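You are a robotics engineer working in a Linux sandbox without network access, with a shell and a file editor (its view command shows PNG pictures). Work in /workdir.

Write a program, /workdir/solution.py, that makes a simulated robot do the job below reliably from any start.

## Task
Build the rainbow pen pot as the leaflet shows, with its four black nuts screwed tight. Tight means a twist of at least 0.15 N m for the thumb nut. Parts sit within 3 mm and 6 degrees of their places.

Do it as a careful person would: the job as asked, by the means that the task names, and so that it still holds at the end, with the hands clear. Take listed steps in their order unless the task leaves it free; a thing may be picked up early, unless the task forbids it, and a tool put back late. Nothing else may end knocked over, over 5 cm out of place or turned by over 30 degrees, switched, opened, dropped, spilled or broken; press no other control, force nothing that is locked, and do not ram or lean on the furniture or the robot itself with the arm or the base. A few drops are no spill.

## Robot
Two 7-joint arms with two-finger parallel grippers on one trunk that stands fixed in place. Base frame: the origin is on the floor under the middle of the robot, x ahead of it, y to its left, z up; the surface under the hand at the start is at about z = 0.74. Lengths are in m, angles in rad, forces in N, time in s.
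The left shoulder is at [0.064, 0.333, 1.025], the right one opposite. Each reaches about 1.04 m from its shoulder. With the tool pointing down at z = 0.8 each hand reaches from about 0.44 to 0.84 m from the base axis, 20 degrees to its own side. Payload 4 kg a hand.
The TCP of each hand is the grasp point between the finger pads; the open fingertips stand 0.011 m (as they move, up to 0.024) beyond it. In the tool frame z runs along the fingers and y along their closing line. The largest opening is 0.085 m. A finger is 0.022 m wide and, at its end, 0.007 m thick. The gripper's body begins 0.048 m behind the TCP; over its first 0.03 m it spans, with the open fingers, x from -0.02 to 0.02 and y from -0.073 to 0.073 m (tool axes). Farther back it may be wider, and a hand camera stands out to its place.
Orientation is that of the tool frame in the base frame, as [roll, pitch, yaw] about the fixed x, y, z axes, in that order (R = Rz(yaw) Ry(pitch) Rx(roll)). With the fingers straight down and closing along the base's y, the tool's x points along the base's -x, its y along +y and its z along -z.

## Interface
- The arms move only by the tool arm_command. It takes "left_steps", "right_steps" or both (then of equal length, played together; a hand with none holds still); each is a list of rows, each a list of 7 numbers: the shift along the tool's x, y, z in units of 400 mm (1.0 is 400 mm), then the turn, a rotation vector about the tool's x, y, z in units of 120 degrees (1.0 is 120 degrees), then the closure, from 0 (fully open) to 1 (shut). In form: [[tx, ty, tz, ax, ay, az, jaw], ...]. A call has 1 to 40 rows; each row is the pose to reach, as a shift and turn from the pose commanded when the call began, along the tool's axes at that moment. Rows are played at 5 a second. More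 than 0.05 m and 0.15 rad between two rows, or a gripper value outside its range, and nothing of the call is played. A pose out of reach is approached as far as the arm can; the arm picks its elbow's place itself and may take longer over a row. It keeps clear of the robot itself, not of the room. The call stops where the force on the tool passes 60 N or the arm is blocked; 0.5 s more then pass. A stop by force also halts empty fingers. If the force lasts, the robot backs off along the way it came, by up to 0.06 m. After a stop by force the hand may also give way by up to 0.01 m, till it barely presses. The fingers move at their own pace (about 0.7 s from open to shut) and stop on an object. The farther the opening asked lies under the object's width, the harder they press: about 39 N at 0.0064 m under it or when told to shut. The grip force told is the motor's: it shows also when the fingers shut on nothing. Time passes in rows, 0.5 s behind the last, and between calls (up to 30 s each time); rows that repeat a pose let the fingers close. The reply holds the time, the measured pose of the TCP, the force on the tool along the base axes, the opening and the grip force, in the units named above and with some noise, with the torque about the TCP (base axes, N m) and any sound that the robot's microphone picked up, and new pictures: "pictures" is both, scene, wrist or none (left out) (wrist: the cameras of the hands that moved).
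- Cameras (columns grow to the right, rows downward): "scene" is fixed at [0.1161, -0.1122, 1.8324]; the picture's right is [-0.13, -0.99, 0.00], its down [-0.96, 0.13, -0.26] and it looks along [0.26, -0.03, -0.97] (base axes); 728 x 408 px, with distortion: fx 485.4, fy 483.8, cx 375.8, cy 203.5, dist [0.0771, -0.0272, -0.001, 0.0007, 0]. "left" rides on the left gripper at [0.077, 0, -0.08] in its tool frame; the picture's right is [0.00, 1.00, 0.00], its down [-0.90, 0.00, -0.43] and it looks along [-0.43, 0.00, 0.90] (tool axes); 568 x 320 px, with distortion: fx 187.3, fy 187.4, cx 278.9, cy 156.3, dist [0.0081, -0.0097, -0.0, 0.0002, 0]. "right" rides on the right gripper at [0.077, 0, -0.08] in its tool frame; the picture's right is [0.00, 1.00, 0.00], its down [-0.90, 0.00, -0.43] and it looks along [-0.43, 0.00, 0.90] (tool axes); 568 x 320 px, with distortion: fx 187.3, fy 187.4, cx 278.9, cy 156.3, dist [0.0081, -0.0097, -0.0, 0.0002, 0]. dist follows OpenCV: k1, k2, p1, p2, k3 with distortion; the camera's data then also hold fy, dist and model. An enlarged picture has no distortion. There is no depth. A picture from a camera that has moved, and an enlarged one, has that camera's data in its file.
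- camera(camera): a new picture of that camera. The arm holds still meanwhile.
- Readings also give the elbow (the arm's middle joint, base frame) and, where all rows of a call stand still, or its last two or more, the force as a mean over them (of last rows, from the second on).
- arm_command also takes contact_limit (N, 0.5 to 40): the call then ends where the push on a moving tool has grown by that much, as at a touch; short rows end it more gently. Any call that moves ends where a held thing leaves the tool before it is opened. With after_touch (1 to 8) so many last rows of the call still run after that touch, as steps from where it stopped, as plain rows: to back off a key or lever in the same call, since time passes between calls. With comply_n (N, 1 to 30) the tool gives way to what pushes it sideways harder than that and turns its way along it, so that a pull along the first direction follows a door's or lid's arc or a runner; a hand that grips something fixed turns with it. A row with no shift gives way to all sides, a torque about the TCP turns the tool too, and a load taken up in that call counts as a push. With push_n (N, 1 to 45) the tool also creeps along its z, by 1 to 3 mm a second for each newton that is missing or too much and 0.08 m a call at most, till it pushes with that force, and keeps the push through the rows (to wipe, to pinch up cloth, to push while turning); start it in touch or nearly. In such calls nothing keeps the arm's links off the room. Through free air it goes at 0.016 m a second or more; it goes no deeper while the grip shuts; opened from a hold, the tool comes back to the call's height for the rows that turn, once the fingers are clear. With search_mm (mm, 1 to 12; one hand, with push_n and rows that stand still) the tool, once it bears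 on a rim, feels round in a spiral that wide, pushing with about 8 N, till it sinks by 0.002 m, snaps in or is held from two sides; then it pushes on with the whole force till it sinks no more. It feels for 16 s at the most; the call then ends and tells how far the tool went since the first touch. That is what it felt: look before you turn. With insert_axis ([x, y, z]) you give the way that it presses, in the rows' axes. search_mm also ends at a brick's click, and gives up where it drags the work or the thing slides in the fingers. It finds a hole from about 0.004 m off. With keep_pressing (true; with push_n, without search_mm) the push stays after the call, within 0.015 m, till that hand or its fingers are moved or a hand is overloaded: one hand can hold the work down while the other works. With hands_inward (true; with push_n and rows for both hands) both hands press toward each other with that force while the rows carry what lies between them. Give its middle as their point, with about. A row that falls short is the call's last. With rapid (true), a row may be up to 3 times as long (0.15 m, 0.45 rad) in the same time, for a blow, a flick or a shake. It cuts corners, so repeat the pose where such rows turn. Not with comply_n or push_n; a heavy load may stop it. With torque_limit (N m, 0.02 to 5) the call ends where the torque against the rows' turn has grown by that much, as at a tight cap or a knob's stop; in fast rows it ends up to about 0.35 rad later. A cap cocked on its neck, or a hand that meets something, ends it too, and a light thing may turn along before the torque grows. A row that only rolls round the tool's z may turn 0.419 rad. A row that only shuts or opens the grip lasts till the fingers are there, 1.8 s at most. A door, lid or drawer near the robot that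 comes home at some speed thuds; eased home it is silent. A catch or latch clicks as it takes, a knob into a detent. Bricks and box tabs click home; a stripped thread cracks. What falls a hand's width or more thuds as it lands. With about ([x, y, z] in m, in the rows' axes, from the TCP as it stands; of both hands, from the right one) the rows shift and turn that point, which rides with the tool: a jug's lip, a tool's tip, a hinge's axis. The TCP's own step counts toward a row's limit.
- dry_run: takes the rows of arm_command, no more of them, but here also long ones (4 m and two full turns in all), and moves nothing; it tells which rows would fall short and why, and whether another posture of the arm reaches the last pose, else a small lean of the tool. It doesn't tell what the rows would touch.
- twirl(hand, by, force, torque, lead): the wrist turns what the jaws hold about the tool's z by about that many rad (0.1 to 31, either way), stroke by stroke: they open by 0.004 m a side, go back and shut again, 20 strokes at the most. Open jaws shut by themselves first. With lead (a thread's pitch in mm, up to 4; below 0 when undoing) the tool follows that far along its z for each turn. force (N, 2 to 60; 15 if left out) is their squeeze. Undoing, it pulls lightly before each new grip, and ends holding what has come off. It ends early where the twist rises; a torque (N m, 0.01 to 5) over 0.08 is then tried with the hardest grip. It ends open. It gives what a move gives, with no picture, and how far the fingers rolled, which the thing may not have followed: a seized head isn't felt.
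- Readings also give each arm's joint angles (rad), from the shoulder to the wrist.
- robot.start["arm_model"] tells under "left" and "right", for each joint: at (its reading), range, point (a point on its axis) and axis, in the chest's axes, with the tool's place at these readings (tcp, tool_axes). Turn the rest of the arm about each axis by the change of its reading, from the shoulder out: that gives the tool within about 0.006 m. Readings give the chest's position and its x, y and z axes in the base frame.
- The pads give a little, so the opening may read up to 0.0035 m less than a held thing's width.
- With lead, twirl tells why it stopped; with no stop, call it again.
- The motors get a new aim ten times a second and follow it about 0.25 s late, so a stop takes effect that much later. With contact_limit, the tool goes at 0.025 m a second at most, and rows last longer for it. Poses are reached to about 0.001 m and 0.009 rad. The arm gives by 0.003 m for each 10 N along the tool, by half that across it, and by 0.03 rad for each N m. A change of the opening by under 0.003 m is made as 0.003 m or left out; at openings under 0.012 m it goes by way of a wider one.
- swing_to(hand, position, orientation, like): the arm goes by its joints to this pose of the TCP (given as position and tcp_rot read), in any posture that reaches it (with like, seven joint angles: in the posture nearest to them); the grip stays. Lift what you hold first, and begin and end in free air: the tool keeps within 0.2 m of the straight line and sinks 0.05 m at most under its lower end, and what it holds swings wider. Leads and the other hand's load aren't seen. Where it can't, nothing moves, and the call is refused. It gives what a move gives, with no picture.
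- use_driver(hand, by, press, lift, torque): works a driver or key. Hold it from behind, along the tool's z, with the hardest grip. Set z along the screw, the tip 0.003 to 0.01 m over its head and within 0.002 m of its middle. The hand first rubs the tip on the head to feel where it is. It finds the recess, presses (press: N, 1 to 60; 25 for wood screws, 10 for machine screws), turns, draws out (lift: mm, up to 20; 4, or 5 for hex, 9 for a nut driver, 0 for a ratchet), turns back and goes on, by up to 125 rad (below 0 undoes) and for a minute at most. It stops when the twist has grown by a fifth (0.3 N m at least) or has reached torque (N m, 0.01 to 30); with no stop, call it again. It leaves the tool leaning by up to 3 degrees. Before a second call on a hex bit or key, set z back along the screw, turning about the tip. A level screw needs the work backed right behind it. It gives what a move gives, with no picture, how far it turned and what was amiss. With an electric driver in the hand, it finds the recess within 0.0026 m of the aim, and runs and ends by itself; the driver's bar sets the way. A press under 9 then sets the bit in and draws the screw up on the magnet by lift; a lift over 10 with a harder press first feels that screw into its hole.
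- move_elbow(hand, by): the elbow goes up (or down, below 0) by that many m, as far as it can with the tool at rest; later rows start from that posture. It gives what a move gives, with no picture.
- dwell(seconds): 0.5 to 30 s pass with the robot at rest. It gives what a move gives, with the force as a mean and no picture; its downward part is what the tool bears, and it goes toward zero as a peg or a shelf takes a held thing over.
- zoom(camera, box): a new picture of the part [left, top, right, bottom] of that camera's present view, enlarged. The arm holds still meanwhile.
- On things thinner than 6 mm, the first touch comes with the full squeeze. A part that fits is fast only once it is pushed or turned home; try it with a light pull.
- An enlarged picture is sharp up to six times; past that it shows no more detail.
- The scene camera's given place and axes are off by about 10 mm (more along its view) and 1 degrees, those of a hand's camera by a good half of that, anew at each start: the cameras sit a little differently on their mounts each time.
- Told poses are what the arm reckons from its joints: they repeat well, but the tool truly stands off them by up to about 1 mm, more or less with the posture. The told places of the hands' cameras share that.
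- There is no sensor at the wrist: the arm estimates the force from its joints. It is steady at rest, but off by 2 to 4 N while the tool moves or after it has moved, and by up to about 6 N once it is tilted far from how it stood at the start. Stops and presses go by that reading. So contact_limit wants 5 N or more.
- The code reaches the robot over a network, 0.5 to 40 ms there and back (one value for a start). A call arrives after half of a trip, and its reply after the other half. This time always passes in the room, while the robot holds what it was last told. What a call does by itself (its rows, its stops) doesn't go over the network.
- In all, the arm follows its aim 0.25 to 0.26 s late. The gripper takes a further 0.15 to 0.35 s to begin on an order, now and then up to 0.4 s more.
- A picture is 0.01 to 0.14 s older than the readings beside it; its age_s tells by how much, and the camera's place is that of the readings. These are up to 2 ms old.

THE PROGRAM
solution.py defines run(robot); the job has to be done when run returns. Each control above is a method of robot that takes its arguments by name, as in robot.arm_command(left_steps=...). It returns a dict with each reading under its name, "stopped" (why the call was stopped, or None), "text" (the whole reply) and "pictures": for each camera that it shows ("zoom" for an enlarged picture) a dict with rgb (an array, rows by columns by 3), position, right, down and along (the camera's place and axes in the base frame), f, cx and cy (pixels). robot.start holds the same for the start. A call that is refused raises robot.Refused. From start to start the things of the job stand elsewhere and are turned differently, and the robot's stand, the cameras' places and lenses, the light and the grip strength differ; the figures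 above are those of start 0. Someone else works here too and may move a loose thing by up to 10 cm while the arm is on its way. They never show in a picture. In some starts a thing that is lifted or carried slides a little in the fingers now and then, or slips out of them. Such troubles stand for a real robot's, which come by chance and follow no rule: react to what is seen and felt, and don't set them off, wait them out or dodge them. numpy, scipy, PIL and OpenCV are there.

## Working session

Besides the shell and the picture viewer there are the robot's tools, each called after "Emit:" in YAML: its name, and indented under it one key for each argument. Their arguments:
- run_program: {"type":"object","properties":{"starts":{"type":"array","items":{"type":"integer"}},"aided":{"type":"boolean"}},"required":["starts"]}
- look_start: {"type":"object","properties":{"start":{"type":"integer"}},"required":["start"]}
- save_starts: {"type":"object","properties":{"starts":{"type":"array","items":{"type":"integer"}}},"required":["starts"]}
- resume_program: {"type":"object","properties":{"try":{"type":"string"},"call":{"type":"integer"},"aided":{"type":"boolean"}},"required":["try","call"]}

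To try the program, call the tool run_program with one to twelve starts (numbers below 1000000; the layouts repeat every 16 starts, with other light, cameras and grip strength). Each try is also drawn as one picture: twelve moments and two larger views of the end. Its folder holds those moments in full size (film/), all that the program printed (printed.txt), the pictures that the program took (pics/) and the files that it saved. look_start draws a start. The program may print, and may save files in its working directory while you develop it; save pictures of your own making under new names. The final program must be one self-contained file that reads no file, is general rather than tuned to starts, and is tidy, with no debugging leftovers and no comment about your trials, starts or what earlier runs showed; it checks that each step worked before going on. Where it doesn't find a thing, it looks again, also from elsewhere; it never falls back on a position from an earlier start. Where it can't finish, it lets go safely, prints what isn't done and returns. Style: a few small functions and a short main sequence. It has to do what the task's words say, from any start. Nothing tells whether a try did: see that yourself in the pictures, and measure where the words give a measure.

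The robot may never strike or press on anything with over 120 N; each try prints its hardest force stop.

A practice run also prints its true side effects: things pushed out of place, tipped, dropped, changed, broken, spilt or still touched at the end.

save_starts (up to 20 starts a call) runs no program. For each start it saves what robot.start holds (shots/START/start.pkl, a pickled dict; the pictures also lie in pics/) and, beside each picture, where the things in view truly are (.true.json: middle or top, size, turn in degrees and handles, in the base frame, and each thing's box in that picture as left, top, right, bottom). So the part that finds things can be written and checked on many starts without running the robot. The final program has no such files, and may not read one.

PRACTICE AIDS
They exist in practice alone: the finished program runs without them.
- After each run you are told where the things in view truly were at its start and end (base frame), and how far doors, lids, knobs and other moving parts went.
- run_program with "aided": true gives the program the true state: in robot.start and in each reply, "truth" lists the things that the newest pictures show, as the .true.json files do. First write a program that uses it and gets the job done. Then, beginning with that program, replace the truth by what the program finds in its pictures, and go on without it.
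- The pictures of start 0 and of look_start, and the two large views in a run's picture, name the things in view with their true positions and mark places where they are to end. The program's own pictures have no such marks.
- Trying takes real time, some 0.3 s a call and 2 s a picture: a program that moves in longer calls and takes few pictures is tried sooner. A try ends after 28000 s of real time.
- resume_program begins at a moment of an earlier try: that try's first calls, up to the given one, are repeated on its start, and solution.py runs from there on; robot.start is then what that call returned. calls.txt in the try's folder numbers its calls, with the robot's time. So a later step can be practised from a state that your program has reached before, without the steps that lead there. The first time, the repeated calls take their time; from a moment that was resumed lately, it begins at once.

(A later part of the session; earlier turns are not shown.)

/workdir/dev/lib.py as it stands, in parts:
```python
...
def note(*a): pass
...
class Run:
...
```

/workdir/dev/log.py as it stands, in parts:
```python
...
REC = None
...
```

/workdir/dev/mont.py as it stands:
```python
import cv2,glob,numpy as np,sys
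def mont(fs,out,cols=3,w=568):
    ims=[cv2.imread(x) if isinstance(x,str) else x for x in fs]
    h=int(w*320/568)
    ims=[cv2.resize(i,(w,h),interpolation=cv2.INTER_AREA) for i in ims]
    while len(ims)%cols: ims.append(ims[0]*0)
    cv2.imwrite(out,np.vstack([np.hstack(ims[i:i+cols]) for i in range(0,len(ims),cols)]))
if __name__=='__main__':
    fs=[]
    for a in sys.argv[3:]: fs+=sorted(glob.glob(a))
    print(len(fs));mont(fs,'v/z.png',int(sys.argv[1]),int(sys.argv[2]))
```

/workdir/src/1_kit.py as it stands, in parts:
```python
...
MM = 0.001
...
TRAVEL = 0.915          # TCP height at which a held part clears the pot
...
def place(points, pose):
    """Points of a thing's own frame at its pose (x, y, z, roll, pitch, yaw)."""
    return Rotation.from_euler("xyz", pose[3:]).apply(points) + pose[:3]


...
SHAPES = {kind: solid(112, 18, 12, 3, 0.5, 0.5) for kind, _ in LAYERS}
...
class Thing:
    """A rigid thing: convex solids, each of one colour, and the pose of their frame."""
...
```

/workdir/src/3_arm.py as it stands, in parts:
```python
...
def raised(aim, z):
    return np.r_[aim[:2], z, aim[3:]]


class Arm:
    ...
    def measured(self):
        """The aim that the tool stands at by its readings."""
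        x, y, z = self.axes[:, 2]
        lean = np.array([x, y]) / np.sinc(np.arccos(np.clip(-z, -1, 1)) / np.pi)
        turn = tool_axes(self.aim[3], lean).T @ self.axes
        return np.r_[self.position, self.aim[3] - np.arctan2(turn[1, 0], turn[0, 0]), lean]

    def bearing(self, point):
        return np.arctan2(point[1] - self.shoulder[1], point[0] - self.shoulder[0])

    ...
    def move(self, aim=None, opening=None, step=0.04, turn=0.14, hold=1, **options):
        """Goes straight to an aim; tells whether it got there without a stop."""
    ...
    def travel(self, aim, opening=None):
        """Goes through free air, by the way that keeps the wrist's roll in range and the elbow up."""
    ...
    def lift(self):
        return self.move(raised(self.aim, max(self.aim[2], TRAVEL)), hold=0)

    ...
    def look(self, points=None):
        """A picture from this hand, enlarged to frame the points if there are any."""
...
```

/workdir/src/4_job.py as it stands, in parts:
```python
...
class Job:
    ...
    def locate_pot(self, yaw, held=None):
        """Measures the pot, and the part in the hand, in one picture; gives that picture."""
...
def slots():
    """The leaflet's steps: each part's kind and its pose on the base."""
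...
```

```bash
cd /workdir; cat src/3_arm.py src/4_job.py
```

```text
# ---------------------------------------------------------------- moving

def tool_axes(heading, lean):
    """The tool's axes: fingers down, camera toward heading, then tipped so that they point toward lean."""
    tipped = Rotation.from_rotvec([lean[1], -lean[0], 0]) * Rotation.from_euler("z", heading)
    return tipped.as_matrix() * [1, -1, -1]


def hand_boxes(opening):
    """The half of the hand on its +y side: finger, link, knuckle, palm and camera, as x, y and z ranges."""
    gap = opening / 2 / MM
    return MM * np.array([[-11, 11, gap, gap + 13, -22, 23.5], [-16, 16, gap, gap + 34, -48, -18],
                          [-20, 20, 0, 67, -62, -48], [-38, 38, 0, 45, -160, -82], [-56, 98, 0, 18, -160, -82]])


def clearance(aim, opening, points):
    """How far the hand stays from the points on its way along the fingers to this aim."""
    x, y, z = ((points - aim[:3]) @ tool_axes(aim[3], aim[4:])).T
    return min(np.max([box[0] - x, x - box[1], abs(y) - box[3], z - box[5]], 0).min(initial=1)
               for box in hand_boxes(opening))


def raised(aim, z):
    return np.r_[aim[:2], z, aim[3:]]


class Arm:
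    """One arm. An aim is (x, y, z, heading, lean x, lean y) of its tool."""

    def __init__(self, robot, name):
        self.robot, self.name, self.side = robot, name, 1 if name == "left" else -1
        self.shoulder = np.array(robot.start["arm_model"][name]["point"][1]) + robot.start["chest position"]
        self.mount, self.calibrated, self.opening = np.zeros(6), False, 85 * MM
        self.read(robot.start)
        self.aim = np.r_[self.position, self.bearing(self.position) - self.side * self.joints[6], 0, 0]
        self.aim = self.measured()

    def read(self, reply):
        self.position, self.joints, self.elbow, self.width, turn = (
            np.array(reply[f"{self.name}_{key}"]) for key in ("position", "joint angles", "elbow", "grip_width", "tcp_rot"))
        self.axes = Rotation.from_euler("xyz", turn).as_matrix()
        return reply

    def measured(self):
        """The aim that the tool stands at by its readings."""
        x, y, z = self.axes[:, 2]
        lean = np.array([x, y]) / np.sinc(np.arccos(np.clip(-z, -1, 1)) / np.pi)
        turn = tool_axes(self.aim[3], lean).T @ self.axes
        return np.r_[self.position, self.aim[3] - np.arctan2(turn[1, 0], turn[0, 0]), lean]

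    def bearing(self, point):
        return np.arctan2(point[1] - self.shoulder[1], point[0] - self.shoulder[0])

    def twist(self, aim):
        """How far the wrist is rolled from the middle of its range."""
        return wrap(aim[3] - self.bearing(aim))

    def strain(self, aim):
        """How far the wrist lies outside its easy distance from the shoulder."""
        span = np.linalg.norm(aim[:3] - 0.31 * tool_axes(aim[3], aim[4:])[:, 2] - self.shoulder)
        return max(0.26 - span, span - 0.715, 0)

    def move(self, aim=None, opening=None, step=0.04, turn=0.14, hold=1, **options):
        """Goes straight to an aim; tells whether it got there without a stop."""
        aim = self.aim if aim is None else np.array(aim, float)
        self.opening = self.opening if opening is None else opening
        way = aim - self.aim
        count = int(max(np.linalg.norm(way[:3]) / step, (abs(way[3]) + np.linalg.norm(way[4:])) / turn)) + 1
        path = [self.aim + way * k / count for k in range(1, count + 1)] + [aim] * hold
        for first in range(0, len(path), 20):
            axes, rows = tool_axes(self.aim[3], self.aim[4:]), []
            for stop in path[first:first + 20]:
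                rotation = Rotation.from_matrix(axes.T @ tool_axes(stop[3], stop[4:])).as_rotvec()
                if rows and rotation @ rows[-1][3:6] < -1:
                    rotation *= 1 - 2 * np.pi / np.linalg.norm(rotation)
                rows.append(np.r_[(stop - self.aim)[:3] @ axes / 0.4, rotation / np.radians(120),
                                  1 - self.opening / (85 * MM)].tolist())
            reply = self.read(self.robot.arm_command(**{f"{self.name}_steps": rows}, **options))
            self.aim = stop.copy()
            if reply["stopped"] or np.linalg.norm(self.position - stop[:3]) > 8 * MM:
                self.aim = self.measured()
                return False
        return True

    def travel(self, aim, opening=None):
        """Goes through free air, by the way that keeps the wrist's roll in range and the elbow up."""
        aim = np.r_[aim[:3], self.bearing(aim) + self.twist(aim), aim[4:]]
        arrived = self.move(aim, opening)
        self.aim += (self.measured() - self.aim) / 3
        if abs((self.elbow - self.shoulder)[:2] @ unit(self.bearing(aim) + np.pi / 2)) > 0.16:
            self.read(self.robot.move_elbow(hand=self.name, by=0.3))
        return arrived

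    def lift(self):
        return self.move(raised(self.aim, max(self.aim[2], TRAVEL)), hold=0)

    def park(self):
        home = np.array([0.33, 0.62 * self.side, 1.03])
        if np.linalg.norm(self.position - home) > 0.02:
            self.lift()
            self.travel(np.r_[home, self.bearing(home), 0, 0])

    def look(self, points=None):
        """A picture from this hand, enlarged to frame the points if there are any."""
        if points is None:
            reply = self.robot.camera(camera=self.name)
        else:
            x, y, z = ((points - self.position) @ self.axes - [0.077, 0, -0.08]).T
            wide, depth = self.robot.start["pictures"][self.name], 0.903 * z - 0.43 * x
            pixels = np.c_[y, -0.903 * x - 0.43 * z] / depth[:, None] * wide["f"] + [wide["cx"], wide["cy"]]
            size = np.array(wide["rgb"].shape[1::-1])
            half = size * min(0.5, ((np.ptp(pixels, axis=0) / 2 + 16) / size).max())
            middle = np.clip((pixels.min(0) + pixels.max(0)) / 2, half, size - half)
            reply = self.robot.zoom(camera=self.name, box=np.r_[middle - half, middle + half].tolist())
        fingers = [np.array(list(itertools.product(box[:2], box[2:4] * side, box[4:]))) @ self.axes.T + self.position
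                   for box in hand_boxes(self.width)[:3] for side in (1, -1)]
        return View(next(iter(reply["pictures"].values())), self.mount, fingers)


# ---------------------------------------------------------------- choosing a grip

class Grip:
    """A way to take a part: with which arm, turned how far from it, shifted along it and leaning."""

    def __init__(self, arm, part, turn, shift, lean):
        self.arm, self.part, self.turn, self.shift, self.lean = arm, part, turn, shift, np.array(lean)
        self.opening = part.size[1] + 10 * MM
        self.plain = not shift and not self.lean.any()

    def aim(self, pose=None):
        """The aim at which the fingers stand round the part at this pose, just clear of what it rests on."""
        pose = self.part.pose if pose is None else pose
        heading = pose[5] + self.turn
        lean = self.lean @ [unit(heading), unit(heading + np.pi / 2)]
        axes = tool_axes(heading, lean)
        corner = abs(axes[2, :2]) @ [11 * MM, self.opening / 2 + 7 * MM]
        past = (self.part.size[2] / 2 - 2.5 * MM - corner) / -axes[2, 2]
        return np.r_[pose[:3] + axes[:, 0] * self.shift + axes[:, 2] * (past - FINGERTIP), heading, lean]

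    def cost(self, obstacles):
        aim = self.aim()
        strain = max(self.arm.strain(aim), self.arm.strain(raised(aim, TRAVEL)))
        room = clearance(aim, self.opening, obstacles)
        return (strain / MM + max(0, 3 - room / MM) * 2 + max(0, 1 - room / 0.02) + abs(self.arm.twist(aim)) ** 3 / 20
                + 4 * (not self.plain or self.arm.name == "left") + abs(self.lean) @ [6, 15] + 50 * abs(self.shift))


def grips(arm, part):
    turns = np.arange(0, 2 * np.pi, np.pi / 8 if part.round else np.pi)
    shifts = [0] if part.round else [0, -0.02, 0.02, -0.035, 0.035]
    leans = itertools.product([0, -0.2, 0.2, -0.45, 0.45], [0] if part.round else [0, -0.2, 0.2])
    return [Grip(arm, part, *choice) for choice in itertools.product(turns, shifts, leans)]


# ---------------------------------------------------------------- the job

class Job:
    def __init__(self, robot):
        self.robot, self.left, self.right = robot, Arm(robot, "left"), Arm(robot, "right")
        self.loose, self.pot, self.leaflet, self.field = [], None, None, None
        self.surveys = itertools.cycle([(0.45, 0), (0.36, -0.08), (0.52, 0.08)])

    def use(self, arm):
        """Gets the other arm out of this one's way."""
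        (self.left if arm is self.right else self.right).park()

    def sweep(self, arm, x, stations):
        """Pictures from above a row of stations, out with the camera on one side and back with it on the other."""
        self.use(arm)
        arm.lift()
        views = []
        for heading, row in ((-np.pi / 2, stations), (np.pi / 2, stations[::-1])):
            for y in row:
                arm.travel([x, y, 1.03, heading, 0, 0], opening=85 * MM)
                views.append(arm.look())
        if not arm.calibrated:
            arm.calibrated = calibrate(views, 30 * MM) and calibrate(views, 8 * MM)
            note("mount", arm.name, arm.mount * 1000, arm.calibrated)
        return views

    def survey(self):
        """Finds the loose parts, the base and the leaflet; each call looks from other places."""
        x, shift = next(self.surveys)
        views = (self.sweep(self.left, x, np.array([-0.02, 0.2]) + shift)
                 + self.sweep(self.right, x, np.array([-0.55, -0.35, -0.15, 0.05]) + shift))
        things = [max(group, key=lambda seen: seen[1].score * seen[0].scale(seen[1].pose[:3]))[1]
                  for group in sightings(views, 8 * MM)]
        self.pot = self.pot or next((thing for thing in things if thing.kind == "wood"), None)
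        self.loose = [thing for thing in things if thing.kind != "wood" and not self.on_pot(thing)]
        if self.leaflet is None:
            self.leaflet = tall_points(views)
            self.field = Delaunay([thing.pose[:2] for thing in things])
        note("survey", sorted(t.kind for t in self.loose), self.pot and self.pot.pose, len(self.leaflet))
        keep("survey", loose=[(t.kind, t.pose) for t in self.loose], leaflet=self.leaflet)

    def on_pot(self, thing):
        return self.pot is not None and thing.apart(self.pot) < 72 * MM

    def obstacles(self, part, things):
        """Points on everything near a part."""
        points = np.vstack([self.leaflet] + [thing.rims() for thing in things if thing is not part])
        return points[np.linalg.norm(points[:, :2] - part.pose[:2], axis=1) < 0.22]

    def best_grip(self, parts, things):
        costs = {}
        for part in parts:
            points = self.obstacles(part, things)
            costs.update({grip: grip.cost(points) for arm in (self.right, self.left) for grip in grips(arm, part)})
        best = min(costs, key=costs.get)
        note("grip", best.arm.name, best.part.kind, best.aim(), "shift", best.shift, "cost", costs[best])
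        return best

    def approach(self, kind):
        """Hovers over a part of this kind till a picture confirms where it lies; gives the grip for it."""
        for _ in range(8):
            parts = [part for part in self.loose if part.kind == kind]
            if not parts:
                self.survey()
                continue
            grip = self.best_grip(parts, self.loose + [self.pot])
            self.use(grip.arm)
            grip.arm.travel(raised(grip.aim(), TRAVEL), opening=grip.opening)
            view, part = grip.arm.look(), grip.part
            seen = [thing for colour in SHAPES for thing in find(view, colour) if not self.on_pot(thing)]
            strays = [thing for thing in seen if thing.apart(part) < 0.15 and not any(
                other is not part and other.kind == thing.kind and other.apart(thing) < 8 * MM for other in self.loose)]
            again = min((thing for thing in strays if thing.kind == kind), key=part.apart, default=None)
            if again is None:
                note("LOST", kind, part.pose)
                self.survey()
                continue
            turned = 0 if part.round else wrap(again.pose[5] - part.pose[5], np.pi)
            settled = again.apart(part) < 8 * MM and abs(turned) < 0.15
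            note("seen", kind, (again.pose - part.pose)[:2] * 1000, turned, again.score, "strays", [t.kind for t in strays])
            part.pose = np.r_[again.pose[:5], part.pose[5] + turned]
            if settled:
                return grip
        raise Unfinished(f"no {kind} part could be found")

    def pick(self, grip):
        """Shuts the fingers on a part and lifts it; tells whether they hold it."""
        arm, part, aim = grip.arm, grip.part, grip.aim()
        aim[3] = arm.aim[3] + wrap(aim[3] - arm.aim[3])
        start = aim - np.r_[tool_axes(aim[3], aim[4:])[:, 2], 0, 0, 0] * 22 * MM
        if arm.move(start, hold=0) and arm.move(aim, contact_limit=8, hold=0):
            arm.move(opening=0)
            if self.holds(grip):
                self.loose.remove(part)
                grip.offset = arm.position[2] - aim[2]
                return arm.lift() and self.holds(grip)
        note("MISSED", part.kind, arm.width, arm.position - aim[:3])
        return False

    def holds(self, grip):
        return grip.arm.opening == 0 and abs(grip.arm.width - grip.part.size[1]) < 2.5 * MM

    def free_place(self, grip):
        """A pose on the table, clear of everything, at which the right hand can take the part plainly."""
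        part = grip.part
        spots = np.mgrid[0.2:0.8:0.01, -0.7:0.3:0.01].reshape(2, -1).T
        spots = spots[self.field.find_simplex(spots) >= 0]
        others = cKDTree(np.vstack([self.leaflet] + [thing.rims() for thing in self.loose + [self.pot]])[:, :2])
        away = np.linalg.norm(spots - self.pot.pose[:2], axis=1)
        awkward = sum(np.maximum(0, abs(np.linalg.norm(spots - arm.shoulder[:2], axis=1) - 0.47) - 0.16)
                      for arm in (self.right, grip.arm))
        choices = []
        for yaw in part.pose[5] + np.array([0, -0.5, 0.5, -1, 1]):
            line = np.linspace(-0.5, 0.5, 5)[:, None] * (part.size[0] - part.size[1]) * unit(yaw)
            room = others.query(spots[:, None] + line)[0].min(1)
            costs = np.maximum(0, 45 * MM - room) * 10 + np.maximum(0, 0.17 - away) * 5 + awkward * 10 + away / 10
            pose = np.r_[spots[costs.argmin()], TABLE + part.size[2] / 2, 0, 0, yaw]
            choices.append((costs.min() + abs(grip.arm.twist(grip.aim(pose))) ** 3 / 500, pose))
        note("free", [round(c[0], 3) for c in choices])
        return min(choices, key=lambda choice: choice[0])[1]

    def put_down(self, grip):
        """Lays the held part on a free place of the table."""
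        arm, part = grip.arm, grip.part
        part.pose = self.free_place(grip)
        arm.lift()
        if arm.travel(raised(grip.aim(), TRAVEL)):
            low = raised(arm.aim, grip.aim()[2])
            arm.move(raised(low, low[2] + 25 * MM), hold=0)
            arm.move(low, contact_limit=8, hold=0)
        self.loose.append(part)
        self.release(grip)

    def release(self, grip):
        grip.arm.move(opening=grip.opening)
        grip.arm.lift()

    def over_pot(self, yaw):
        """The right hand's aim for looking at the pot, with the camera along this direction of the base."""
        aims = [np.r_[self.pot.pose[:2], TRAVEL, self.pot.pose[5] + yaw + turn, 0, 0] for turn in (0, np.pi)]
        return min(aims, key=lambda aim: abs(self.right.twist(aim)))

    def locate_pot(self, yaw, held=None):
        """Measures the pot, and the part in the hand, in one picture; gives that picture."""
        arm = self.right
        arm.travel(self.over_pot(yaw))
        others = []
        if held:
            others = [held.part]
            held.part.pose = np.r_[arm.position[:2], arm.position[2] - held.aim()[2] + held.part.pose[2] - held.offset, 0, 0, arm.measured()[3]]
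        view = arm.look(np.vstack([body for thing in [self.pot] + others for body in thing.bodies()]))
        before = self.pot.pose.copy()
        keep("pot", pot=(self.pot.pose, self.pot.solids), held=held and (held.part.kind, held.part.pose), mount=arm.mount)
        if held:
            was = held.part.pose.copy()
            fit(view, held.part, [0, 1] if held.part.round else [0, 1, 5], [4 * MM, 2 * MM, MM])
            note("held", (held.part.pose - was)[:3] @ arm.axes * 1000, (held.part.pose - was)[5] * 1000, agreement(view, held.part))
        fit(view, self.pot, [0, 1, 5], [5 * MM, 2 * MM, MM], others)
        note("pot", (self.pot.pose - before)[[0, 1, 5]] * 1000, np.array(agreement(view, self.pot, others)).round(1))
        return view

    def thread_on(self, grip, slot):
        """Lowers the held part over its posts to its slot; tells whether it got there."""
        arm, part = grip.arm, grip.part
        for attempt in range(4):
            self.locate_pot(slot[5], grip)
            if not self.holds(grip):
                return False
            target = place(slot[:3], self.pot.pose)
            turn = 0 if part.round else wrap(self.pot.pose[5] + slot[5] - part.pose[5], np.pi)
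            aim = np.r_[target + Rotation.from_euler("z", turn).apply(arm.position - part.pose[:3]),
                        arm.measured()[3] + turn, 0, 0]
            above = aim[2] - target[2] + part.size[2] / 2 + TABLE + 120 * MM
            arm.move(raised(aim, TRAVEL), hold=0)
            arm.move(raised(aim, above))
            note("above", (arm.measured() - raised(aim, above)) * 1000)
            if part.kind == "nut":
                aim[2] += 4 * MM
            arm.move(aim, contact_limit=10)
            note("down", (arm.measured() - aim) * 1000, REC.log[-1][2][arm.name + "_ft_force"])
            if self.holds(grip) and arm.position[2] < aim[2] + 3.5 * MM:
                return True
            arm.lift()
        return False

    def add(self, kind, slot):
        """Fetches a part of this kind and fits it at its slot, a pose on the base."""
        for _ in range(8):
            grip = self.approach(kind)
            if not self.pick(grip):
                self.release(grip)
                self.survey()
            elif grip.arm is self.right and grip.plain and self.thread_on(grip, slot):
                if kind == "nut":
                    self.screw(grip, 3)
                self.release(grip)
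                self.pot.solids.append((kind, place(SHAPES[kind], slot)))
                self.locate_pot(slot[5])
                return
            elif self.holds(grip):
                self.put_down(grip)
            else:
                self.release(grip)
                self.survey()
        raise Unfinished(f"a {kind} part could not be fitted")

    def screw(self, grip, strokes):
        arm = self.right
        middle = np.r_[arm.aim[:2], arm.position[2], arm.bearing(arm.aim), 0, 0]
        for stroke in range(strokes):
            arm.move(opening=grip.opening)
            arm.move(middle + [0, 0, 0, 2, 0, 0], turn=0.4, hold=0)
            arm.move(opening=0)
            arm.move(middle + [0, 0, -3 * MM, 2, 0, 0], hold=0)
            middle[2] -= 4 / (2 * np.pi) * MM
            arm.move(middle + [0, 0, -3 * MM, -2, 0, 0], turn=0.25, hold=0)
            note("stroke", (arm.measured() - middle) * 1000, REC.log[-1][2][arm.name + "_ft_force"])
            arm.move(middle + [0, 0, 0, -2, 0, 0], hold=0)


def slots():
    """The leaflet's steps: each part's kind and its pose on the base."""
    floor = 9 * MM
    for kind, places in LAYERS:
        height = np.ptp(SHAPES[kind][:, 2])
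        for x, y, yaw in places:
            yield kind, np.array([x, y, floor + height / 2, 0, 0, yaw])
        floor += height


def run(robot):
    job = Job(robot)
    try:
        job.survey()
        for kind, slot in slots():
            job.add(kind, slot)
    except Unfinished as reason:
        print("Not done:", reason)
    job.right.park()
```

```bash
cd /workdir; cat dev/build.sh dev/log.py dev/lib.py
```

```text
#!/bin/bash
cd /workdir; cat src/[0-9]_*.py "$@" dev/log.py > solution.py; python3 -c "import solution"


# ======================= DEV WRAPPER =======================
import pickle, time, traceback, sys
class Rec:
    def __init__(s, robot):
        s.r = robot; s.start = robot.start; s.Refused = robot.Refused; s.log = [('start', {}, robot.start, '')]
    def __getattr__(s, name):
        f = getattr(s.r, name)
        def call(**kw):
            r = f(**kw)
            who = '/'.join(x.name for x in traceback.extract_stack()[-5:-1])
            d = dict(r); d.pop('text', None) if not r.get('stopped') and name == 'arm_command' and 'sound' not in r['text'] and 'heard' not in r['text'] else None
            s.log.append((name, kw, d, who))
            if r.get('stopped'): note('STOP', who, r['stopped'][:150])
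            return r
        return call
REC = None
NOTES = []
def note(*a):
    t = next((e[2]['time'] for e in REC.log[::-1] if 'time' in e[2]), 0)
    NOTES.append('[%d %.0fs] ' % (len(REC.log) - 1, t) + ' '.join(str(np.round(x, 4).tolist()) if isinstance(x, (np.ndarray, float, np.floating)) else str(x) for x in a))
def keep(tag, **kw): REC.log.append(('keep:' + tag, kw, {}, '')) if False else KEPT.append((tag, len(REC.log) - 1, pickle.dumps(kw)))
KEPT = []
_run = run
def run(robot):
    global REC
    REC = Rec(robot); t0 = time.time()
    try:
        _run(REC)
    except Exception:
        NOTES.append(traceback.format_exc()); print(traceback.format_exc()[-600:])
    finally:
        open('notes.txt', 'w').write('\n'.join(NOTES) + '\n')
        pickle.dump((REC.log, KEPT), open('log.pkl', 'wb'))
        print('wall %.0f cpu %.0f' % (time.time() - t0, time.process_time()))
import pickle,sys,glob,time,os
sys.path.insert(0,'/workdir/dev')
from mont import mont
def note(*a): pass
def keep(*a,**k): pass
for f in sorted(glob.glob('/workdir/src/[0-9]_*.py')): exec(compile(open(f).read(),f,'exec'))
np.set_printoptions(linewidth=200,precision=4,suppress=True)
COL=dict(table=(255,255,255),nut=(0,0,0),bead=(200,100,255),red=(0,0,255),orange=(0,128,255),wood=(90,150,190),yellow=(0,255,255),green=(0,160,0),blue=(255,0,0),purple=(160,0,110))
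def cmap(v):
    im=np.zeros(v.names.shape+(3,),'u1')
    for k,c in COL.items(): im[v.names==k]=c
    return im
class Run:
    def __init__(s,name):
        d=glob.glob(f'/workdir/runs/{name}')[-1];s.dir=d
        s.log,k=pickle.load(open(d+'/log.pkl','rb'));s.kept=[(t,i,pickle.loads(b)) for t,i,b in k];s.mounts={'left':np.zeros(6),'right':np.zeros(6)}
        for l in open(d+'/notes.txt'):
            if '] mount' in l: s.mounts[l.split()[3]]=np.array(eval(l[l.index('[',2):l.rindex(']')+1]))/1000
    def state(s,i,arm):
        for e in s.log[i::-1]:
            if arm+'_position' in e[2]: r=e[2];return np.array(r[arm+'_position']),Rotation.from_euler('xyz',r[arm+'_tcp_rot']).as_matrix(),r[arm+'_grip_width']
    def view(s,i,mount=None):
        n,kw,r,_=s.log[i];arm=kw['camera'];p,R,w=s.state(i,arm)
        fingers=[np.array(list(itertools.product(b[:2],b[2:4]*side,b[4:])))@R.T+p for b in hand_boxes(w)[:3] for side in (1,-1)]
        v=View(next(iter(r['pictures'].values())),s.mounts[arm] if mount is None else mount,fingers);v.truth=r.get('truth');return v
    def shots(s): return [i for i,e in enumerate(s.log) if e[0] in('camera','zoom')]
def draw(view,things,k=2,hand=True):
    im=cv2.resize(np.clip(view.rgb[:,:,::-1]*200,0,255).astype('u1'),None,fx=k,fy=k,interpolation=cv2.INTER_CUBIC)
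    for b in view.hand if hand else []:
        c,p=hull(view,b);cv2.polylines(im,[((p[c]+.5)*k).astype(int)],True,(255,255,0),1)
    for t in things:
        P,N,_=outline(view,t,[o for o in things if o is not t])
        for u in view.project(place(P,t.pose)): cv2.circle(im,tuple((((u+.5)*k-.5)*16).astype(int).tolist()),16,(0,255,0),-1,cv2.LINE_AA,4)
        u=view.project(t.pose[:3])*k
        if hasattr(t,'score'): cv2.putText(im,'%s %.2f'%(t.kind[:2],t.score),(int(u[0])+8,int(u[1])-8),0,.45,(0,0,255),1,cv2.LINE_AA)
    return im
def shown(v): return draw(v,[x for k in SHAPES for x in find(v,k)])
```

```bash
cd /workdir; ls runs/013_start4 runs/013_start4/film | head -40; tail -45 runs/013_start4/notes.txt | cut -c1-200; tail -12 runs/013_start4/calls.txt | cut -c1-200; ls start0/pics
```

```text
runs/013_start4:
calls.txt
film
film.png
log.pkl
notes.txt
pics
printed.txt
solution.py

runs/013_start4/film:
00_0s.png
01_26s.png
02_73s.png
03_102s.png
04_147s.png
05_188s.png
06_264s.png
07_335s.png
08_463s.png
09_574s.png
10_745s.png
11_819s.png
[354 524s] pot [-0.2441, 0.098, -0.1523] [1.0, nan, 0.0, nan, 0.0, nan, 0.0, nan, nan, nan, 0.0, 0.8, 0.8, nan, 1.0, nan, nan, nan, nan, 0.1, 1.0, 1.0, 0.9, 1.0]
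[356 526s] above [-0.6962, -0.0315, 0.0, -2.7964, 0.5962, 1.9989]
[357 528s] down [-0.3962, -0.2315, -0.3, -2.7964, 0.5962, 1.9989] [1.2, 0.9, 1.0]
[361 531s] pot [0.0691, 0.1261, -1.4242] [1.0, nan, nan, nan, 0.0, nan, 0.0, nan, nan, 1.0, 0.0, 0.8, 0.8, 1.0, 1.0, nan, nan, nan, nan, 0.1, 0.7, 1.0, 1.0, 1.0, 1.0]
[361 531s] grip right nut [0.3625, -0.4783, 0.766, 5.9243, 0.0, 0.0] shift 0 cost 0.0
[363 535s] seen nut [-0.4223, 0.3104] 0 0.75 strays ['nut']
[369 543s] held [-0.2764, -0.3056, 0.001] 0.0 [np.float64(0.7619047619047619)]
[369 543s] pot [-0.7086, 0.2521, -0.9172] [1.0, nan, nan, nan, nan, nan, 0.0, nan, 0.0, 0.0, 0.0, 0.9, 0.9, 0.7, 0.9, nan, nan, nan, nan, 0.7, 0.0, 1.0, 1.0, 1.0, 1.0]
[371 545s] above [-0.4053, -0.3892, -0.4, 0.0006, 0.0, 1.5927]
[372 546s] down [-0.2053, -0.6892, 1.6, -0.001, -2.0, 1.5927] [-0.7, 2.0, 5.6]
[377 556s] stroke [0.6947, -1.5892, 0.5366, -1999.8488, 2.9828, -2.8302] [-0.4, -0.2, 5.4]
[383 568s] stroke [0.2947, -0.3892, -0.1268, -1997.8524, 1.5435, -0.3928] [-2.2, -0.2, 7.1]
[389 580s] stroke [-0.0053, -0.0892, -0.2901, -2001.8524, 3.4781, -0.9] [-1.1, -0.2, 4.3]
[394 586s] pot [-0.8122, -0.0503, 1.6067] [1.0, nan, nan, nan, nan, nan, 0.0, nan, 0.0, 0.0, 0.0, 1.0, 1.0, 0.8, 0.9, nan, nan, nan, nan, 1.0, 0.0, 0.9, 1.0, 1.0, 1.0, nan]
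[394 586s] grip right nut [0.6231, -0.4533, 0.766, 5.9523, 0.0, 0.0] shift 0 cost 0.0001
[396 589s] seen nut [-0.5931, 0.3833] 0 0.85 strays ['nut']
[402 597s] held [0.0092, -0.3939, -0.0006] 0.0 [np.float64(0.7906976744186046)]
[402 597s] pot [0.0968, 0.0155, -0.5689] [1.0, nan, nan, nan, nan, nan, 0.0, nan, 0.0, 0.0, 0.0, 1.0, 0.9, 0.8, 0.8, nan, nan, nan, nan, 0.6, 0.0, 0.9, 1.0, 0.9, 1.0, nan]
[404 600s] above [-0.7018, -0.1213, 0.5, 0.0016, -2.9968, 1.5987]
[405 601s] down [-0.3018, -0.2213, 1.7, 0.0016, -2.9968, 1.5987] [-1.7, 0.6, 3.9]
[410 611s] stroke [0.4982, -1.2213, 0.6366, -1997.8955, 3.6438, 1.9052] [0.5, -0.8, 7.8]
[416 623s] stroke [0.2982, -1.3213, 0.7732, -1993.8919, 5.5913, -0.1242] [0.7, 0.4, 6.7]
[422 635s] stroke [-0.1018, -0.7213, 0.2099, -1992.8955, 3.6343, 1.9234] [1.0, 0.3, 6.7]
[427 640s] pot [-0.9723, -0.0344, 9.8623] [1.0, nan, nan, nan, nan, nan, 0.0, nan, 0.0, 0.0, 0.0, 1.0, 1.0, 0.8, 0.8, nan, nan, nan, nan, 1.0, 0.0, 1.0, 1.0, 1.0, 1.0, nan, nan]
[427 640s] grip right nut [0.5772, -0.6421, 0.766, 5.8795, 0.0, 0.0] shift 0 cost 0.0001
[429 645s] seen nut [-0.4975, 0.0358] 0 0.75 strays ['nut']
[435 655s] held [-0.4163, -0.0244, 0.0008] 0.0 [np.float64(0.7317073170731707)]
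[435 655s] pot [0.0623, -0.1861, -0.4108] [1.0, nan, nan, nan, nan, nan, 0.0, nan, 0.0, 0.0, 0.0, 1.0, 1.0, 0.8, 0.9, nan, nan, nan, nan, 0.6, 0.0, 1.0, 1.0, 0.9, 1.0, 1.0, 0.7]
[437 657s] above [-0.3102, -0.2263, 0.1, -0.001, 1.9927, 0.6166]
[438 658s] down [0.1898, -0.6263, 1.6, 0.0, 1.9807, 1.6165] [1.2, 0.7, 3.7]
[443 668s] stroke [0.7898, -1.1263, 0.4366, -1994.9994, 5.3797, -2.5172] [1.9, -0.1, 4.4]
[449 680s] stroke [-0.0102, 0.6737, 0.7732, -2000.0176, 4.2683, 6.6097] [-0.2, 1.3, 4.0]
[455 692s] stroke [-0.0102, 0.1737, 1.1099, -1999.0106, 5.7618, 1.442] [0.1, 0.7, 5.6]
[460 699s] pot [-0.8713, 0.4522, 11.66] [1.0, nan, nan, nan, nan, nan, nan, nan, 0.0, 0.0, 0.0, 0.9, 0.9, 0.7, 0.9, nan, nan, nan, nan, 1.0, 0.0, 1.0, 0.9, 1.0, 1.0, nan, nan, 0.8]
[497 754s] survey ['nut', 'nut'] [0.4527, -0.2284, 0.749, 0.0, 0.0, 3.1621] 54
[497 754s] grip right nut [0.3643, -0.6494, 0.766, 5.4671, 0.0, 0.0] shift 0 cost 0.0
[499 761s] seen nut [-0.4177, 0.7343] 0 0.85 strays ['nut']
[505 770s] held [0.0358, -0.2015, 0.0003] 0.0 [np.float64(0.75)]
[505 770s] pot [0.34, 0.007, -0.4504] [1.0, nan, nan, nan, nan, nan, nan, nan, 0.0, 0.0, 0.0, 0.9, 0.8, 0.8, 0.8, nan, nan, nan, nan, 0.7, 0.0, 1.0, 0.9, 0.8, 1.0, 0.9, 0.9, 0.8]
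[507 773s] above [-0.3641, 0.3048, -0.1, 1.9984, 2.0299, -1.5544]
[508 774s] down [0.0359, 0.0048, 1.6, 2.0004, 1.9919, 0.4453] [0.1, 0.2, 6.5]
[513 784s] stroke [0.5359, -1.8952, 0.3366, -1999.5189, 3.9791, -6.3596] [0.4, -2.3, 8.4]
[519 796s] stroke [0.3359, -1.9952, 0.0732, -2003.5204, 1.4704, -7.7295] [0.9, -4.0, 6.3]
[525 808s] stroke [0.1359, -1.7952, -0.1901, -2003.5239, 2.035, -5.8108] [-0.2, -1.8, 6.6]
[530 814s] pot [-0.4978, 1.2798, 0.6177] [1.0, nan, nan, nan, nan, nan, nan, nan, nan, 0.0, 0.0, 1.0, 0.5, 0.7, 0.9, nan, nan, nan, nan, 1.0, 0.0, 0.9, 0.9, 1.0, 1.0, nan, 0.8, 0.8, 0.9]
521 798.3 s arm_command
522 802.1 s arm_command
523 803.5 s arm_command
524 804.2 s arm_command
525 808.1 s arm_command
526 808.8 s arm_command
527 810.1 s arm_command
528 810.9 s arm_command
529 814.4 s arm_command
530 814.4 s zoom
531 815.7 s arm_command
532 818.6 s arm_command
000_left.json
000_left.png
000_right.json
000_right.png
000_scene.json
000_scene.png
```

View /workdir/start0/pics/000_scene.png

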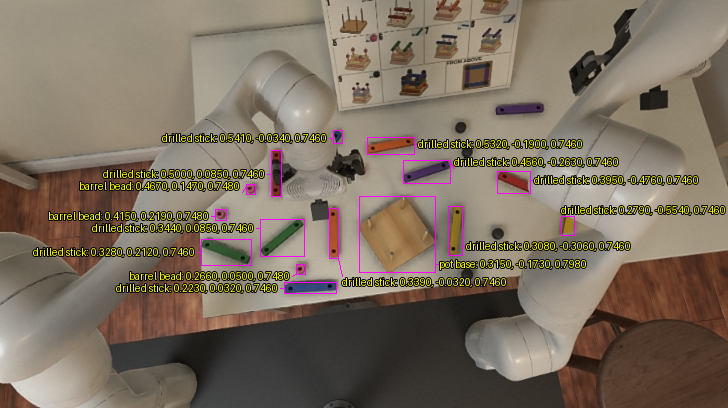

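```bash
cd /workdir; cat > /tmp/q.py <<'E'
import sys; sys.path.insert(0,'dev')
from lib import *
r=Run('013_start4')
print(r.log[0][2].keys())
print({k:(v if k!='rgb' else v.shape) for k,v in r.log[0][2]['pictures']['right'].items()})
print(r.log[0][2]['arm_model']['right']['point'][1], r.log[0][2]['arm_model']['left']['point'][1])
for i in range(506,533):
    n,kw,d,w=r.log[i]
    if 'right_moment' in d: print(i,n,len(kw.get('right_steps',[])),d['right_moment'],d['right_ft_force'],d['right_grip_width'],d['right_grasp_force'],np.round(d['right_joint angles'][6],2),d['right_position'])
E
python3 /tmp/q.py; cat dev/e9.py | head -60; ls dev/*.py | wc -l; grep -l twirl dev/*.py
```

```text
dict_keys(['stopped', 'text', 'time', 'left_position', 'left_tcp_rot', 'left_ft_force', 'left_moment', 'left_grip_width', 'left_grasp_force', 'left_joint angles', 'left_elbow', 'right_position', 'right_tcp_rot', 'right_ft_force', 'right_moment', 'right_grip_width', 'right_grasp_force', 'right_joint angles', 'right_elbow', 'chest position', 'chest axes', 'truth', 'pictures', 'arm_model'])
{'position': array([ 0.404 , -0.5675,  1.0888]), 'right': array([0.0004, 1.    , 0.0012]), 'down': array([ 0.9028, -0.0009,  0.4302]), 'along': array([ 0.4302,  0.001 , -0.9028]), 'f': 187.3, 'cx': 278.9, 'cy': 156.3, 'fy': 187.4, 'dist': array([ 0.0081, -0.0097, -0.    ,  0.0002,  0.    ]), 'model': 'radial', 'age_s': 0.027, 'rgb': (320, 568, 3)}
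[0.0591, -0.3353, 0.0] [0.0641, 0.3335, 0.0]
506 arm_command 2 [-0.13, 0.15, -0.08] [1.3, 1.4, -0.3] 0.0253 42.5 -0.03 [0.4965, -0.2707, 0.9148]
507 arm_command 2 [-0.03, -0.02, -0.03] [0.6, 0.7, 0.2] 0.0253 42.7 -0.02 [0.4965, -0.2704, 0.8855]
508 arm_command 2 [0.02, 0.09, -0.05] [0.1, 0.2, 6.5] 0.0253 43.1 -0.01 [0.4969, -0.2707, 0.8772]
509 arm_command 2 [0.0, 0.03, -0.06] [0.5, 0.5, 2.3] 0.0361 0.0 -0.01 [0.4969, -0.2707, 0.8771]
510 arm_command 6 [-0.01, 0.07, -0.11] [0.6, 0.4, -0.4] 0.0361 0.0 1.32 [0.4973, -0.2708, 0.8775]
511 arm_command 2 [-0.03, -0.03, -0.05] [1.7, 0.9, -0.1] 0.0253 42.2 1.31 [0.4969, -0.2699, 0.8775]
512 arm_command 1 [-0.03, 0.02, -0.05] [1.5, 1.1, 5.6] 0.0253 42.8 1.31 [0.4969, -0.2699, 0.8775]
513 arm_command 17 [-0.35, 0.08, 0.06] [0.4, -2.3, 8.4] 0.0253 43.1 -2.0 [0.4974, -0.2726, 0.8769]
514 arm_command 1 [-0.32, 0.04, 0.05] [1.7, -2.2, 4.2] 0.0253 42.3 -2.0 [0.4974, -0.2726, 0.8769]
515 arm_command 2 [-0.18, 0.09, 0.04] [1.2, 1.0, 1.6] 0.0361 0.1 -2.0 [0.4973, -0.2726, 0.8768]
516 arm_command 11 [-0.13, 0.2, -0.03] [0.9, 0.8, -0.7] 0.0361 0.1 1.16 [0.4966, -0.2706, 0.8768]
517 arm_command 2 [-0.27, 0.26, 0.0] [2.7, 1.2, -0.8] 0.0255 42.3 1.16 [0.4967, -0.2704, 0.8767]
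518 arm_command 1 [-0.26, 0.32, 0.0] [1.0, 0.3, 5.6] 0.0255 43.0 1.16 [0.4967, -0.2704, 0.8767]
519 arm_command 17 [-0.1, 0.1, 0.1] [0.9, -4.0, 6.3] 0.0255 43.1 -2.09 [0.4972, -0.2727, 0.876]
520 arm_command 1 [-0.16, -0.02, 0.09] [2.0, -1.6, 0.2] 0.0255 43.2 -2.09 [0.4975, -0.2721, 0.8762]
521 arm_command 2 [-0.06, 0.07, -0.02] [1.0, 0.2, 0.2] 0.0357 0.1 -2.09 [0.4965, -0.2701, 0.876]
522 arm_command 11 [0.04, 0.05, -0.08] [0.9, -0.2, 0.1] 0.0357 0.0 1.08 [0.4967, -0.2711, 0.876]
523 arm_command 2 [-0.07, 0.11, 0.0] [2.3, 0.4, 0.9] 0.026 42.7 1.08 [0.4969, -0.271, 0.876]
524 arm_command 1 [-0.06, 0.16, -0.01] [0.6, -0.7, 7.5] 0.026 42.5 1.08 [0.4969, -0.271, 0.8759]
525 arm_command 17 [-0.12, 0.2, -0.04] [-0.2, -1.8, 6.6] 0.026 43.1 -2.12 [0.497, -0.2725, 0.8751]
526 arm_command 1 [-0.09, 0.1, 0.0] [3.0, -1.4, -0.9] 0.026 43.2 -2.12 [0.4977, -0.2715, 0.8755]
527 arm_command 2 [-0.05, 0.06, -0.07] [0.8, 0.1, -0.8] 0.0357 0.0 -2.11 [0.4969, -0.2704, 0.8752]
528 arm_command 1 [-0.15, 0.15, -0.05] [1.4, -0.1, 0.1] 0.0357 0.2 -2.09 [0.4971, -0.2703, 0.9149]
529 arm_command 15 [-0.21, 0.09, -0.08] [1.3, 1.1, 1.2] 0.0357 0.1 -0.61 [0.4524, -0.2279, 0.915]
531 arm_command 1 [-0.23, 0.09, -0.08] [1.3, 1.2, 1.1] 0.0357 0.0 -0.61 [0.4525, -0.2279, 0.9151]
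532 arm_command 12 [-0.41, 0.04, -0.04] [0.6, 1.9, -1.2] 0.0357 0.1 -0.08 [0.3297, -0.6202, 1.03]
def run(robot):
    L,R=Arm(robot,'left'),Arm(robot,'right')
    R.park()
    for A,st in ((L,[-.05,.2]),(R,[-.55,-.35,-.15,.05])):
        for h in (-np.pi/2,np.pi/2):
            for y in st:
                A.travel(np.array([.45,y,1.03,h,0,0]));A.look()
            st=st[::-1]
        if A is L: A.park()
26
dev/e4.py
```

```bash
cd /workdir; cat > dev/resume.py <<'E'


def resumed(robot, pose, count, mounts):
    robot.start = dict(robot.start)
    robot.start["arm_model"] = {"left": {"point": [0, np.array([0.0641, 0.3335, 0.0])]}, "right": {"point": [0, np.array([0.0591, -0.3353, 0.0])]}}
    pic = dict(f=187.3, cx=278.9, cy=156.3, rgb=np.zeros((320, 568, 3)))
    robot.start["pictures"] = {"left": pic, "right": pic}
    job = Job(robot)
    job.pot = Thing("wood", *pose)
    for kind, slot in list(slots())[:count]:
        job.pot.solids.append((kind, place(SHAPES[kind], slot)))
    job.right.mount[:], job.left.mount[:] = np.array(mounts) / 1000
    job.right.calibrated = job.left.calibrated = True
    return job
M13 = [[-4.94, 4.31, 4.16, -3.24, 4.15, 8.32], [-0.22, 2.70, 1.62, 2.55, -7.91, -4.54]]
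def last(key, arm="right"):
    return np.array(next(e[2][arm + "_" + key] for e in REC.log[::-1] if arm + "_" + key in e[2]))
E
cat > dev/n1.py <<'E'
def run(robot):
    job = resumed(robot, (0.4525, -0.2279, 3.162), 20, M13)
    arm = job.right
    job.locate_pot(0)
    slot = list(slots())[-1][1]
    c = place(slot[:3], job.pot.pose)
    mid = np.r_[c[:2], 0.8752, arm.bearing(c), 0, 0]
    arm.travel(raised(mid + [0, 0, 0, 2, 0, 0], TRAVEL), opening=0.036)
    for stroke in range(9):
        arm.move(opening=0.036)
        arm.move(mid + [0, 0, 0, 2, 0, 0], turn=0.4, hold=0)
        arm.move(opening=0)
        press = 3 * MM if stroke < 5 else 12 * MM
        arm.move(mid + [0, 0, -press, 2, 0, 0], hold=3)
        note("pressed", last("ft_force"), last("moment"), (arm.measured() - mid)[:3] * 1000)
        n = 2 if stroke < 5 else 16
        big = False
        for k in range(1, n + 1):
            mid[2] -= 4 / n / (2 * np.pi) * MM
            aim = mid + [0, 0, -press, 2 - 4 * k / n, 0, 0]
            was = aim.copy()
            arm.move(aim, turn=0.26, hold=3); arm.aim = was
            note("s", stroke, round(12 + stroke * 4 + 4 * k / n, 2), last("ft_force"), last("moment"), (arm.measured() - aim)[:4] * 1000)
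            if stroke >= 5 and (last("moment")[2] > 0.3):
                if big: break
                big = True
        arm.move(raised(arm.aim, mid[2]), hold=3)
        note("unpressed", last("ft_force"), last("moment"))
        arm.move(opening=0.036, hold=3)
        note("open", last("ft_force"), last("moment"))
        if big: break
    arm.lift()
    job.locate_pot(0)
    arm.look()
E
dev/build.sh dev/resume.py dev/n1.py
```

```text
(no output)
```

Emit:
resume_program:
  try: "013_start4"
  call: 531

```text
start 4: the program ran to its end; ended at 908 s after 49 calls; force stops 0; side effects: pp nut0 is still touched; picture: runs/014_start4/film.png
truly, at the start (base frame, m): pot base middle [0.455, -0.23, 0.798], turned -90.0 degrees; drilled stick middle [0.447, -0.583, 0.746], turned -4.0 degrees; drilled stick middle [0.6, 0.032, 0.746], turned 81.0 degrees; drilled stick middle [0.579, -0.357, 0.746], turned 54.0 degrees; drilled stick middle [0.443, 0.039, 0.746], turned -2.0 degrees; drilled stick middle [0.313, -0.382, 0.746], turned -48.0 degrees; drilled stick middle [0.455, -0.399, 0.746], turned 164.0 degrees; barrel bead middle [0.469, 0.157, 0.748], turned 25.0 degrees; barrel bead middle [0.35, -0.149, 0.748], turned 49.0 degrees; barrel bead middle [0.599, 0.125, 0.748], turned 141.0 degrees; barrel bead middle [0.321, 0.097, 0.748], turned 176.0 degrees; drilled stick middle [0.454, -0.114, 0.746], turned -8.0 degrees; drilled stick middle [0.264, -0.024, 0.746], turned -83.0 degrees; drilled stick middle [0.579, -0.101, 0.746], turned -64.0 degrees; drilled stick middle [0.433, -0.036, 0.746], turned -16.0 degrees; drilled stick middle [0.593, -0.54, 0.746], turned 0.0 degrees
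truly, at the end (base frame, m): pot base middle [0.453, -0.226, 0.798], turned -89.0 degrees; drilled stick middle [0.454, -0.269, 0.764], turned 1.0 degrees; drilled stick middle [0.452, -0.183, 0.764], turned 1.0 degrees; drilled stick middle [0.496, -0.226, 0.776], turned 91.0 degrees; drilled stick middle [0.411, -0.227, 0.776], turned 91.0 degrees; drilled stick middle [0.454, -0.269, 0.788], turned 1.0 degrees; drilled stick middle [0.453, -0.183, 0.788], turned -179.0 degrees; barrel bead middle [0.411, -0.269, 0.802], turned -19.0 degrees; barrel bead middle [0.495, -0.183, 0.802], turned 50.0 degrees; barrel bead middle [0.497, -0.268, 0.802], turned 27.0 degrees; barrel bead middle [0.41, -0.184, 0.802], turned 109.0 degrees; drilled stick middle [0.496, -0.225, 0.816], turned 90.0 degrees; drilled stick middle [0.41, -0.227, 0.816], turned -89.0 degrees; drilled stick middle [0.452, -0.183, 0.828], turned 1.0 degrees; drilled stick middle [0.454, -0.269, 0.828], turned 1.0 degrees; drilled stick middle [0.496, -0.225, 0.84], turned 91.0 degrees
im, turn=0.26, hold=3); arm.aim = was
    ~~~~~~~~^^^^^^^^^^^^^^^^^^^^^^^^
  File "solution.py", line 360, in move
    reply = self.read(self.robot.arm_command(**{f"{self.name}_steps": rows}, **options))
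                      ~~~~~~~~~~~~~~~~~~~~~~^^^^^^^^^^^^^^^^^^^^^^^^^^^^^^^^^^^^^^^^^^^
  File "solution.py", line 737, in call
    r = f(**kw)
           ~~~~~~~~~~~~^^
Refused: row 1 steps farther than a row can; nothing moved

wall 228 cpu 2
```

```bash
cd /workdir; cat runs/014_start4/notes.txt | cut -c1-170 | head -50
```

```text
[2 817s] pot [-0.0756, 1.0559, -0.6687] [1.0, nan, nan, nan, nan, nan, nan, nan, nan, 0.1, 0.0, 0.9, 1.0, 0.8, 0.9, nan, nan, nan, nan, 1.0, 0.0, 0.9, 0.9, 1.0, 1.0, 0.9,
[8 828s] pressed [-0.5, -0.1, 6.7] [-0.12, -0.03, 0.02] [0.4352, -0.213, 0.1]
[9 831s] s 0 14.0 [3.2, -1.2, 4.9] [-0.11, 0.02, 0.02] [2.3352, -0.913, 3.3183, -2.5783]
[10 834s] s 0 16.0 [0.3, -2.1, 7.5] [-0.22, 0.12, -0.05] [0.7352, -1.913, 2.9366, -2.5751]
[11 835s] unpressed [2.3, -1.3, 1.6] [-0.21, 0.04, -0.08]
[12 837s] open [1.3, 1.1, 0.1] [-0.22, 0.12, -0.06]
[16 844s] pressed [-0.1, -0.3, 7.2] [-0.11, 0.12, -0.02] [0.0352, -0.013, -0.2634]
[17 847s] s 1 18.0 [-0.4, 0.0, 6.3] [-0.08, 0.28, -0.02] [0.5352, -0.413, 2.7549, -5.5751]
[18 850s] s 1 20.0 [-0.4, 0.5, 7.2] [0.06, 0.02, 0.07] [0.3352, -0.613, 2.7732, -3.5767]
[19 851s] unpressed [0.5, 0.4, 1.4] [0.06, -0.04, 0.03]
[20 853s] open [1.2, 0.3, 1.2] [0.01, 0.09, 0.05]
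[24 860s] pressed [0.3, -1.0, 6.2] [-0.05, 0.13, -0.06] [0.0352, -0.113, 0.3732]
[25 863s] s 2 22.0 [-0.9, 0.7, 6.2] [-0.13, 0.13, -0.03] [0.8352, -0.413, 2.8915, -2.5787]
[26 866s] s 2 24.0 [-1.5, -1.2, 7.7] [-0.08, 0.11, 0.05] [-0.0648, -0.913, 2.8099, -4.5767]
[27 867s] unpressed [2.3, -1.4, 1.3] [-0.09, 0.07, 0.05]
[28 868s] open [0.9, 0.5, 0.7] [-0.05, -0.04, -0.01]
[32 876s] pressed [-0.2, 0.3, 6.5] [-0.21, 0.12, 0.04] [-0.0648, 0.087, 0.2099]
[33 879s] s 3 26.0 [0.5, 0.2, 4.8] [-0.15, -0.06, -0.02] [1.3352, -0.313, 2.7282, -4.5751]
[34 881s] s 3 28.0 [-1.1, -1.3, 8.1] [-0.08, 0.21, 0.08] [0.0352, -1.213, 2.6465, -0.5769]
[35 883s] unpressed [2.3, -1.4, 1.2] [-0.17, 0.06, -0.04]
[36 884s] open [1.1, 0.1, 0.9] [-0.04, 0.04, -0.06]
[40 892s] pressed [0.1, 0.3, 6.8] [-0.19, 0.04, -0.06] [0.5352, -0.113, 0.4465]
[41 894s] s 4 30.0 [-2.0, -0.3, 6.0] [0.04, 0.06, -0.07] [0.4352, -0.113, 3.2648, 3.4321]
[42 897s] s 4 32.0 [-1.0, 0.2, 7.1] [0.03, -0.03, -0.07] [0.7352, 0.087, 3.0831, 2.4249]
[43 899s] unpressed [0.2, 0.6, 1.0] [-0.03, -0.14, -0.07]
[44 900s] open [0.1, 0.4, 0.6] [-0.08, 0.01, -0.02]
[48 908s] pressed [-3.3, -1.3, 20.0] [-0.17, 0.07, -0.09] [0.3352, -0.213, -2.5169]
Traceback (most recent call last):
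  File "solution.py", line 756, in run
    _run(REC)
    ~~~~^^^^^
  File "solution.py", line 714, in run
    arm.move(aim, turn=0.26, hold=3); arm.aim = was
    ~~~~~~~~^^^^^^^^^^^^^^^^^^^^^^^^
  File "solution.py", line 360, in move
    reply = self.read(self.robot.arm_command(**{f"{self.name}_steps": rows}, **options))
                      ~~~~~~~~~~~~~~~~~~~~~~^^^^^^^^^^^^^^^^^^^^^^^^^^^^^^^^^^^^^^^^^^^
  File "solution.py", line 737, in call
    r = f(**kw)
Refused: row 1 steps farther than a row can; nothing moved
```

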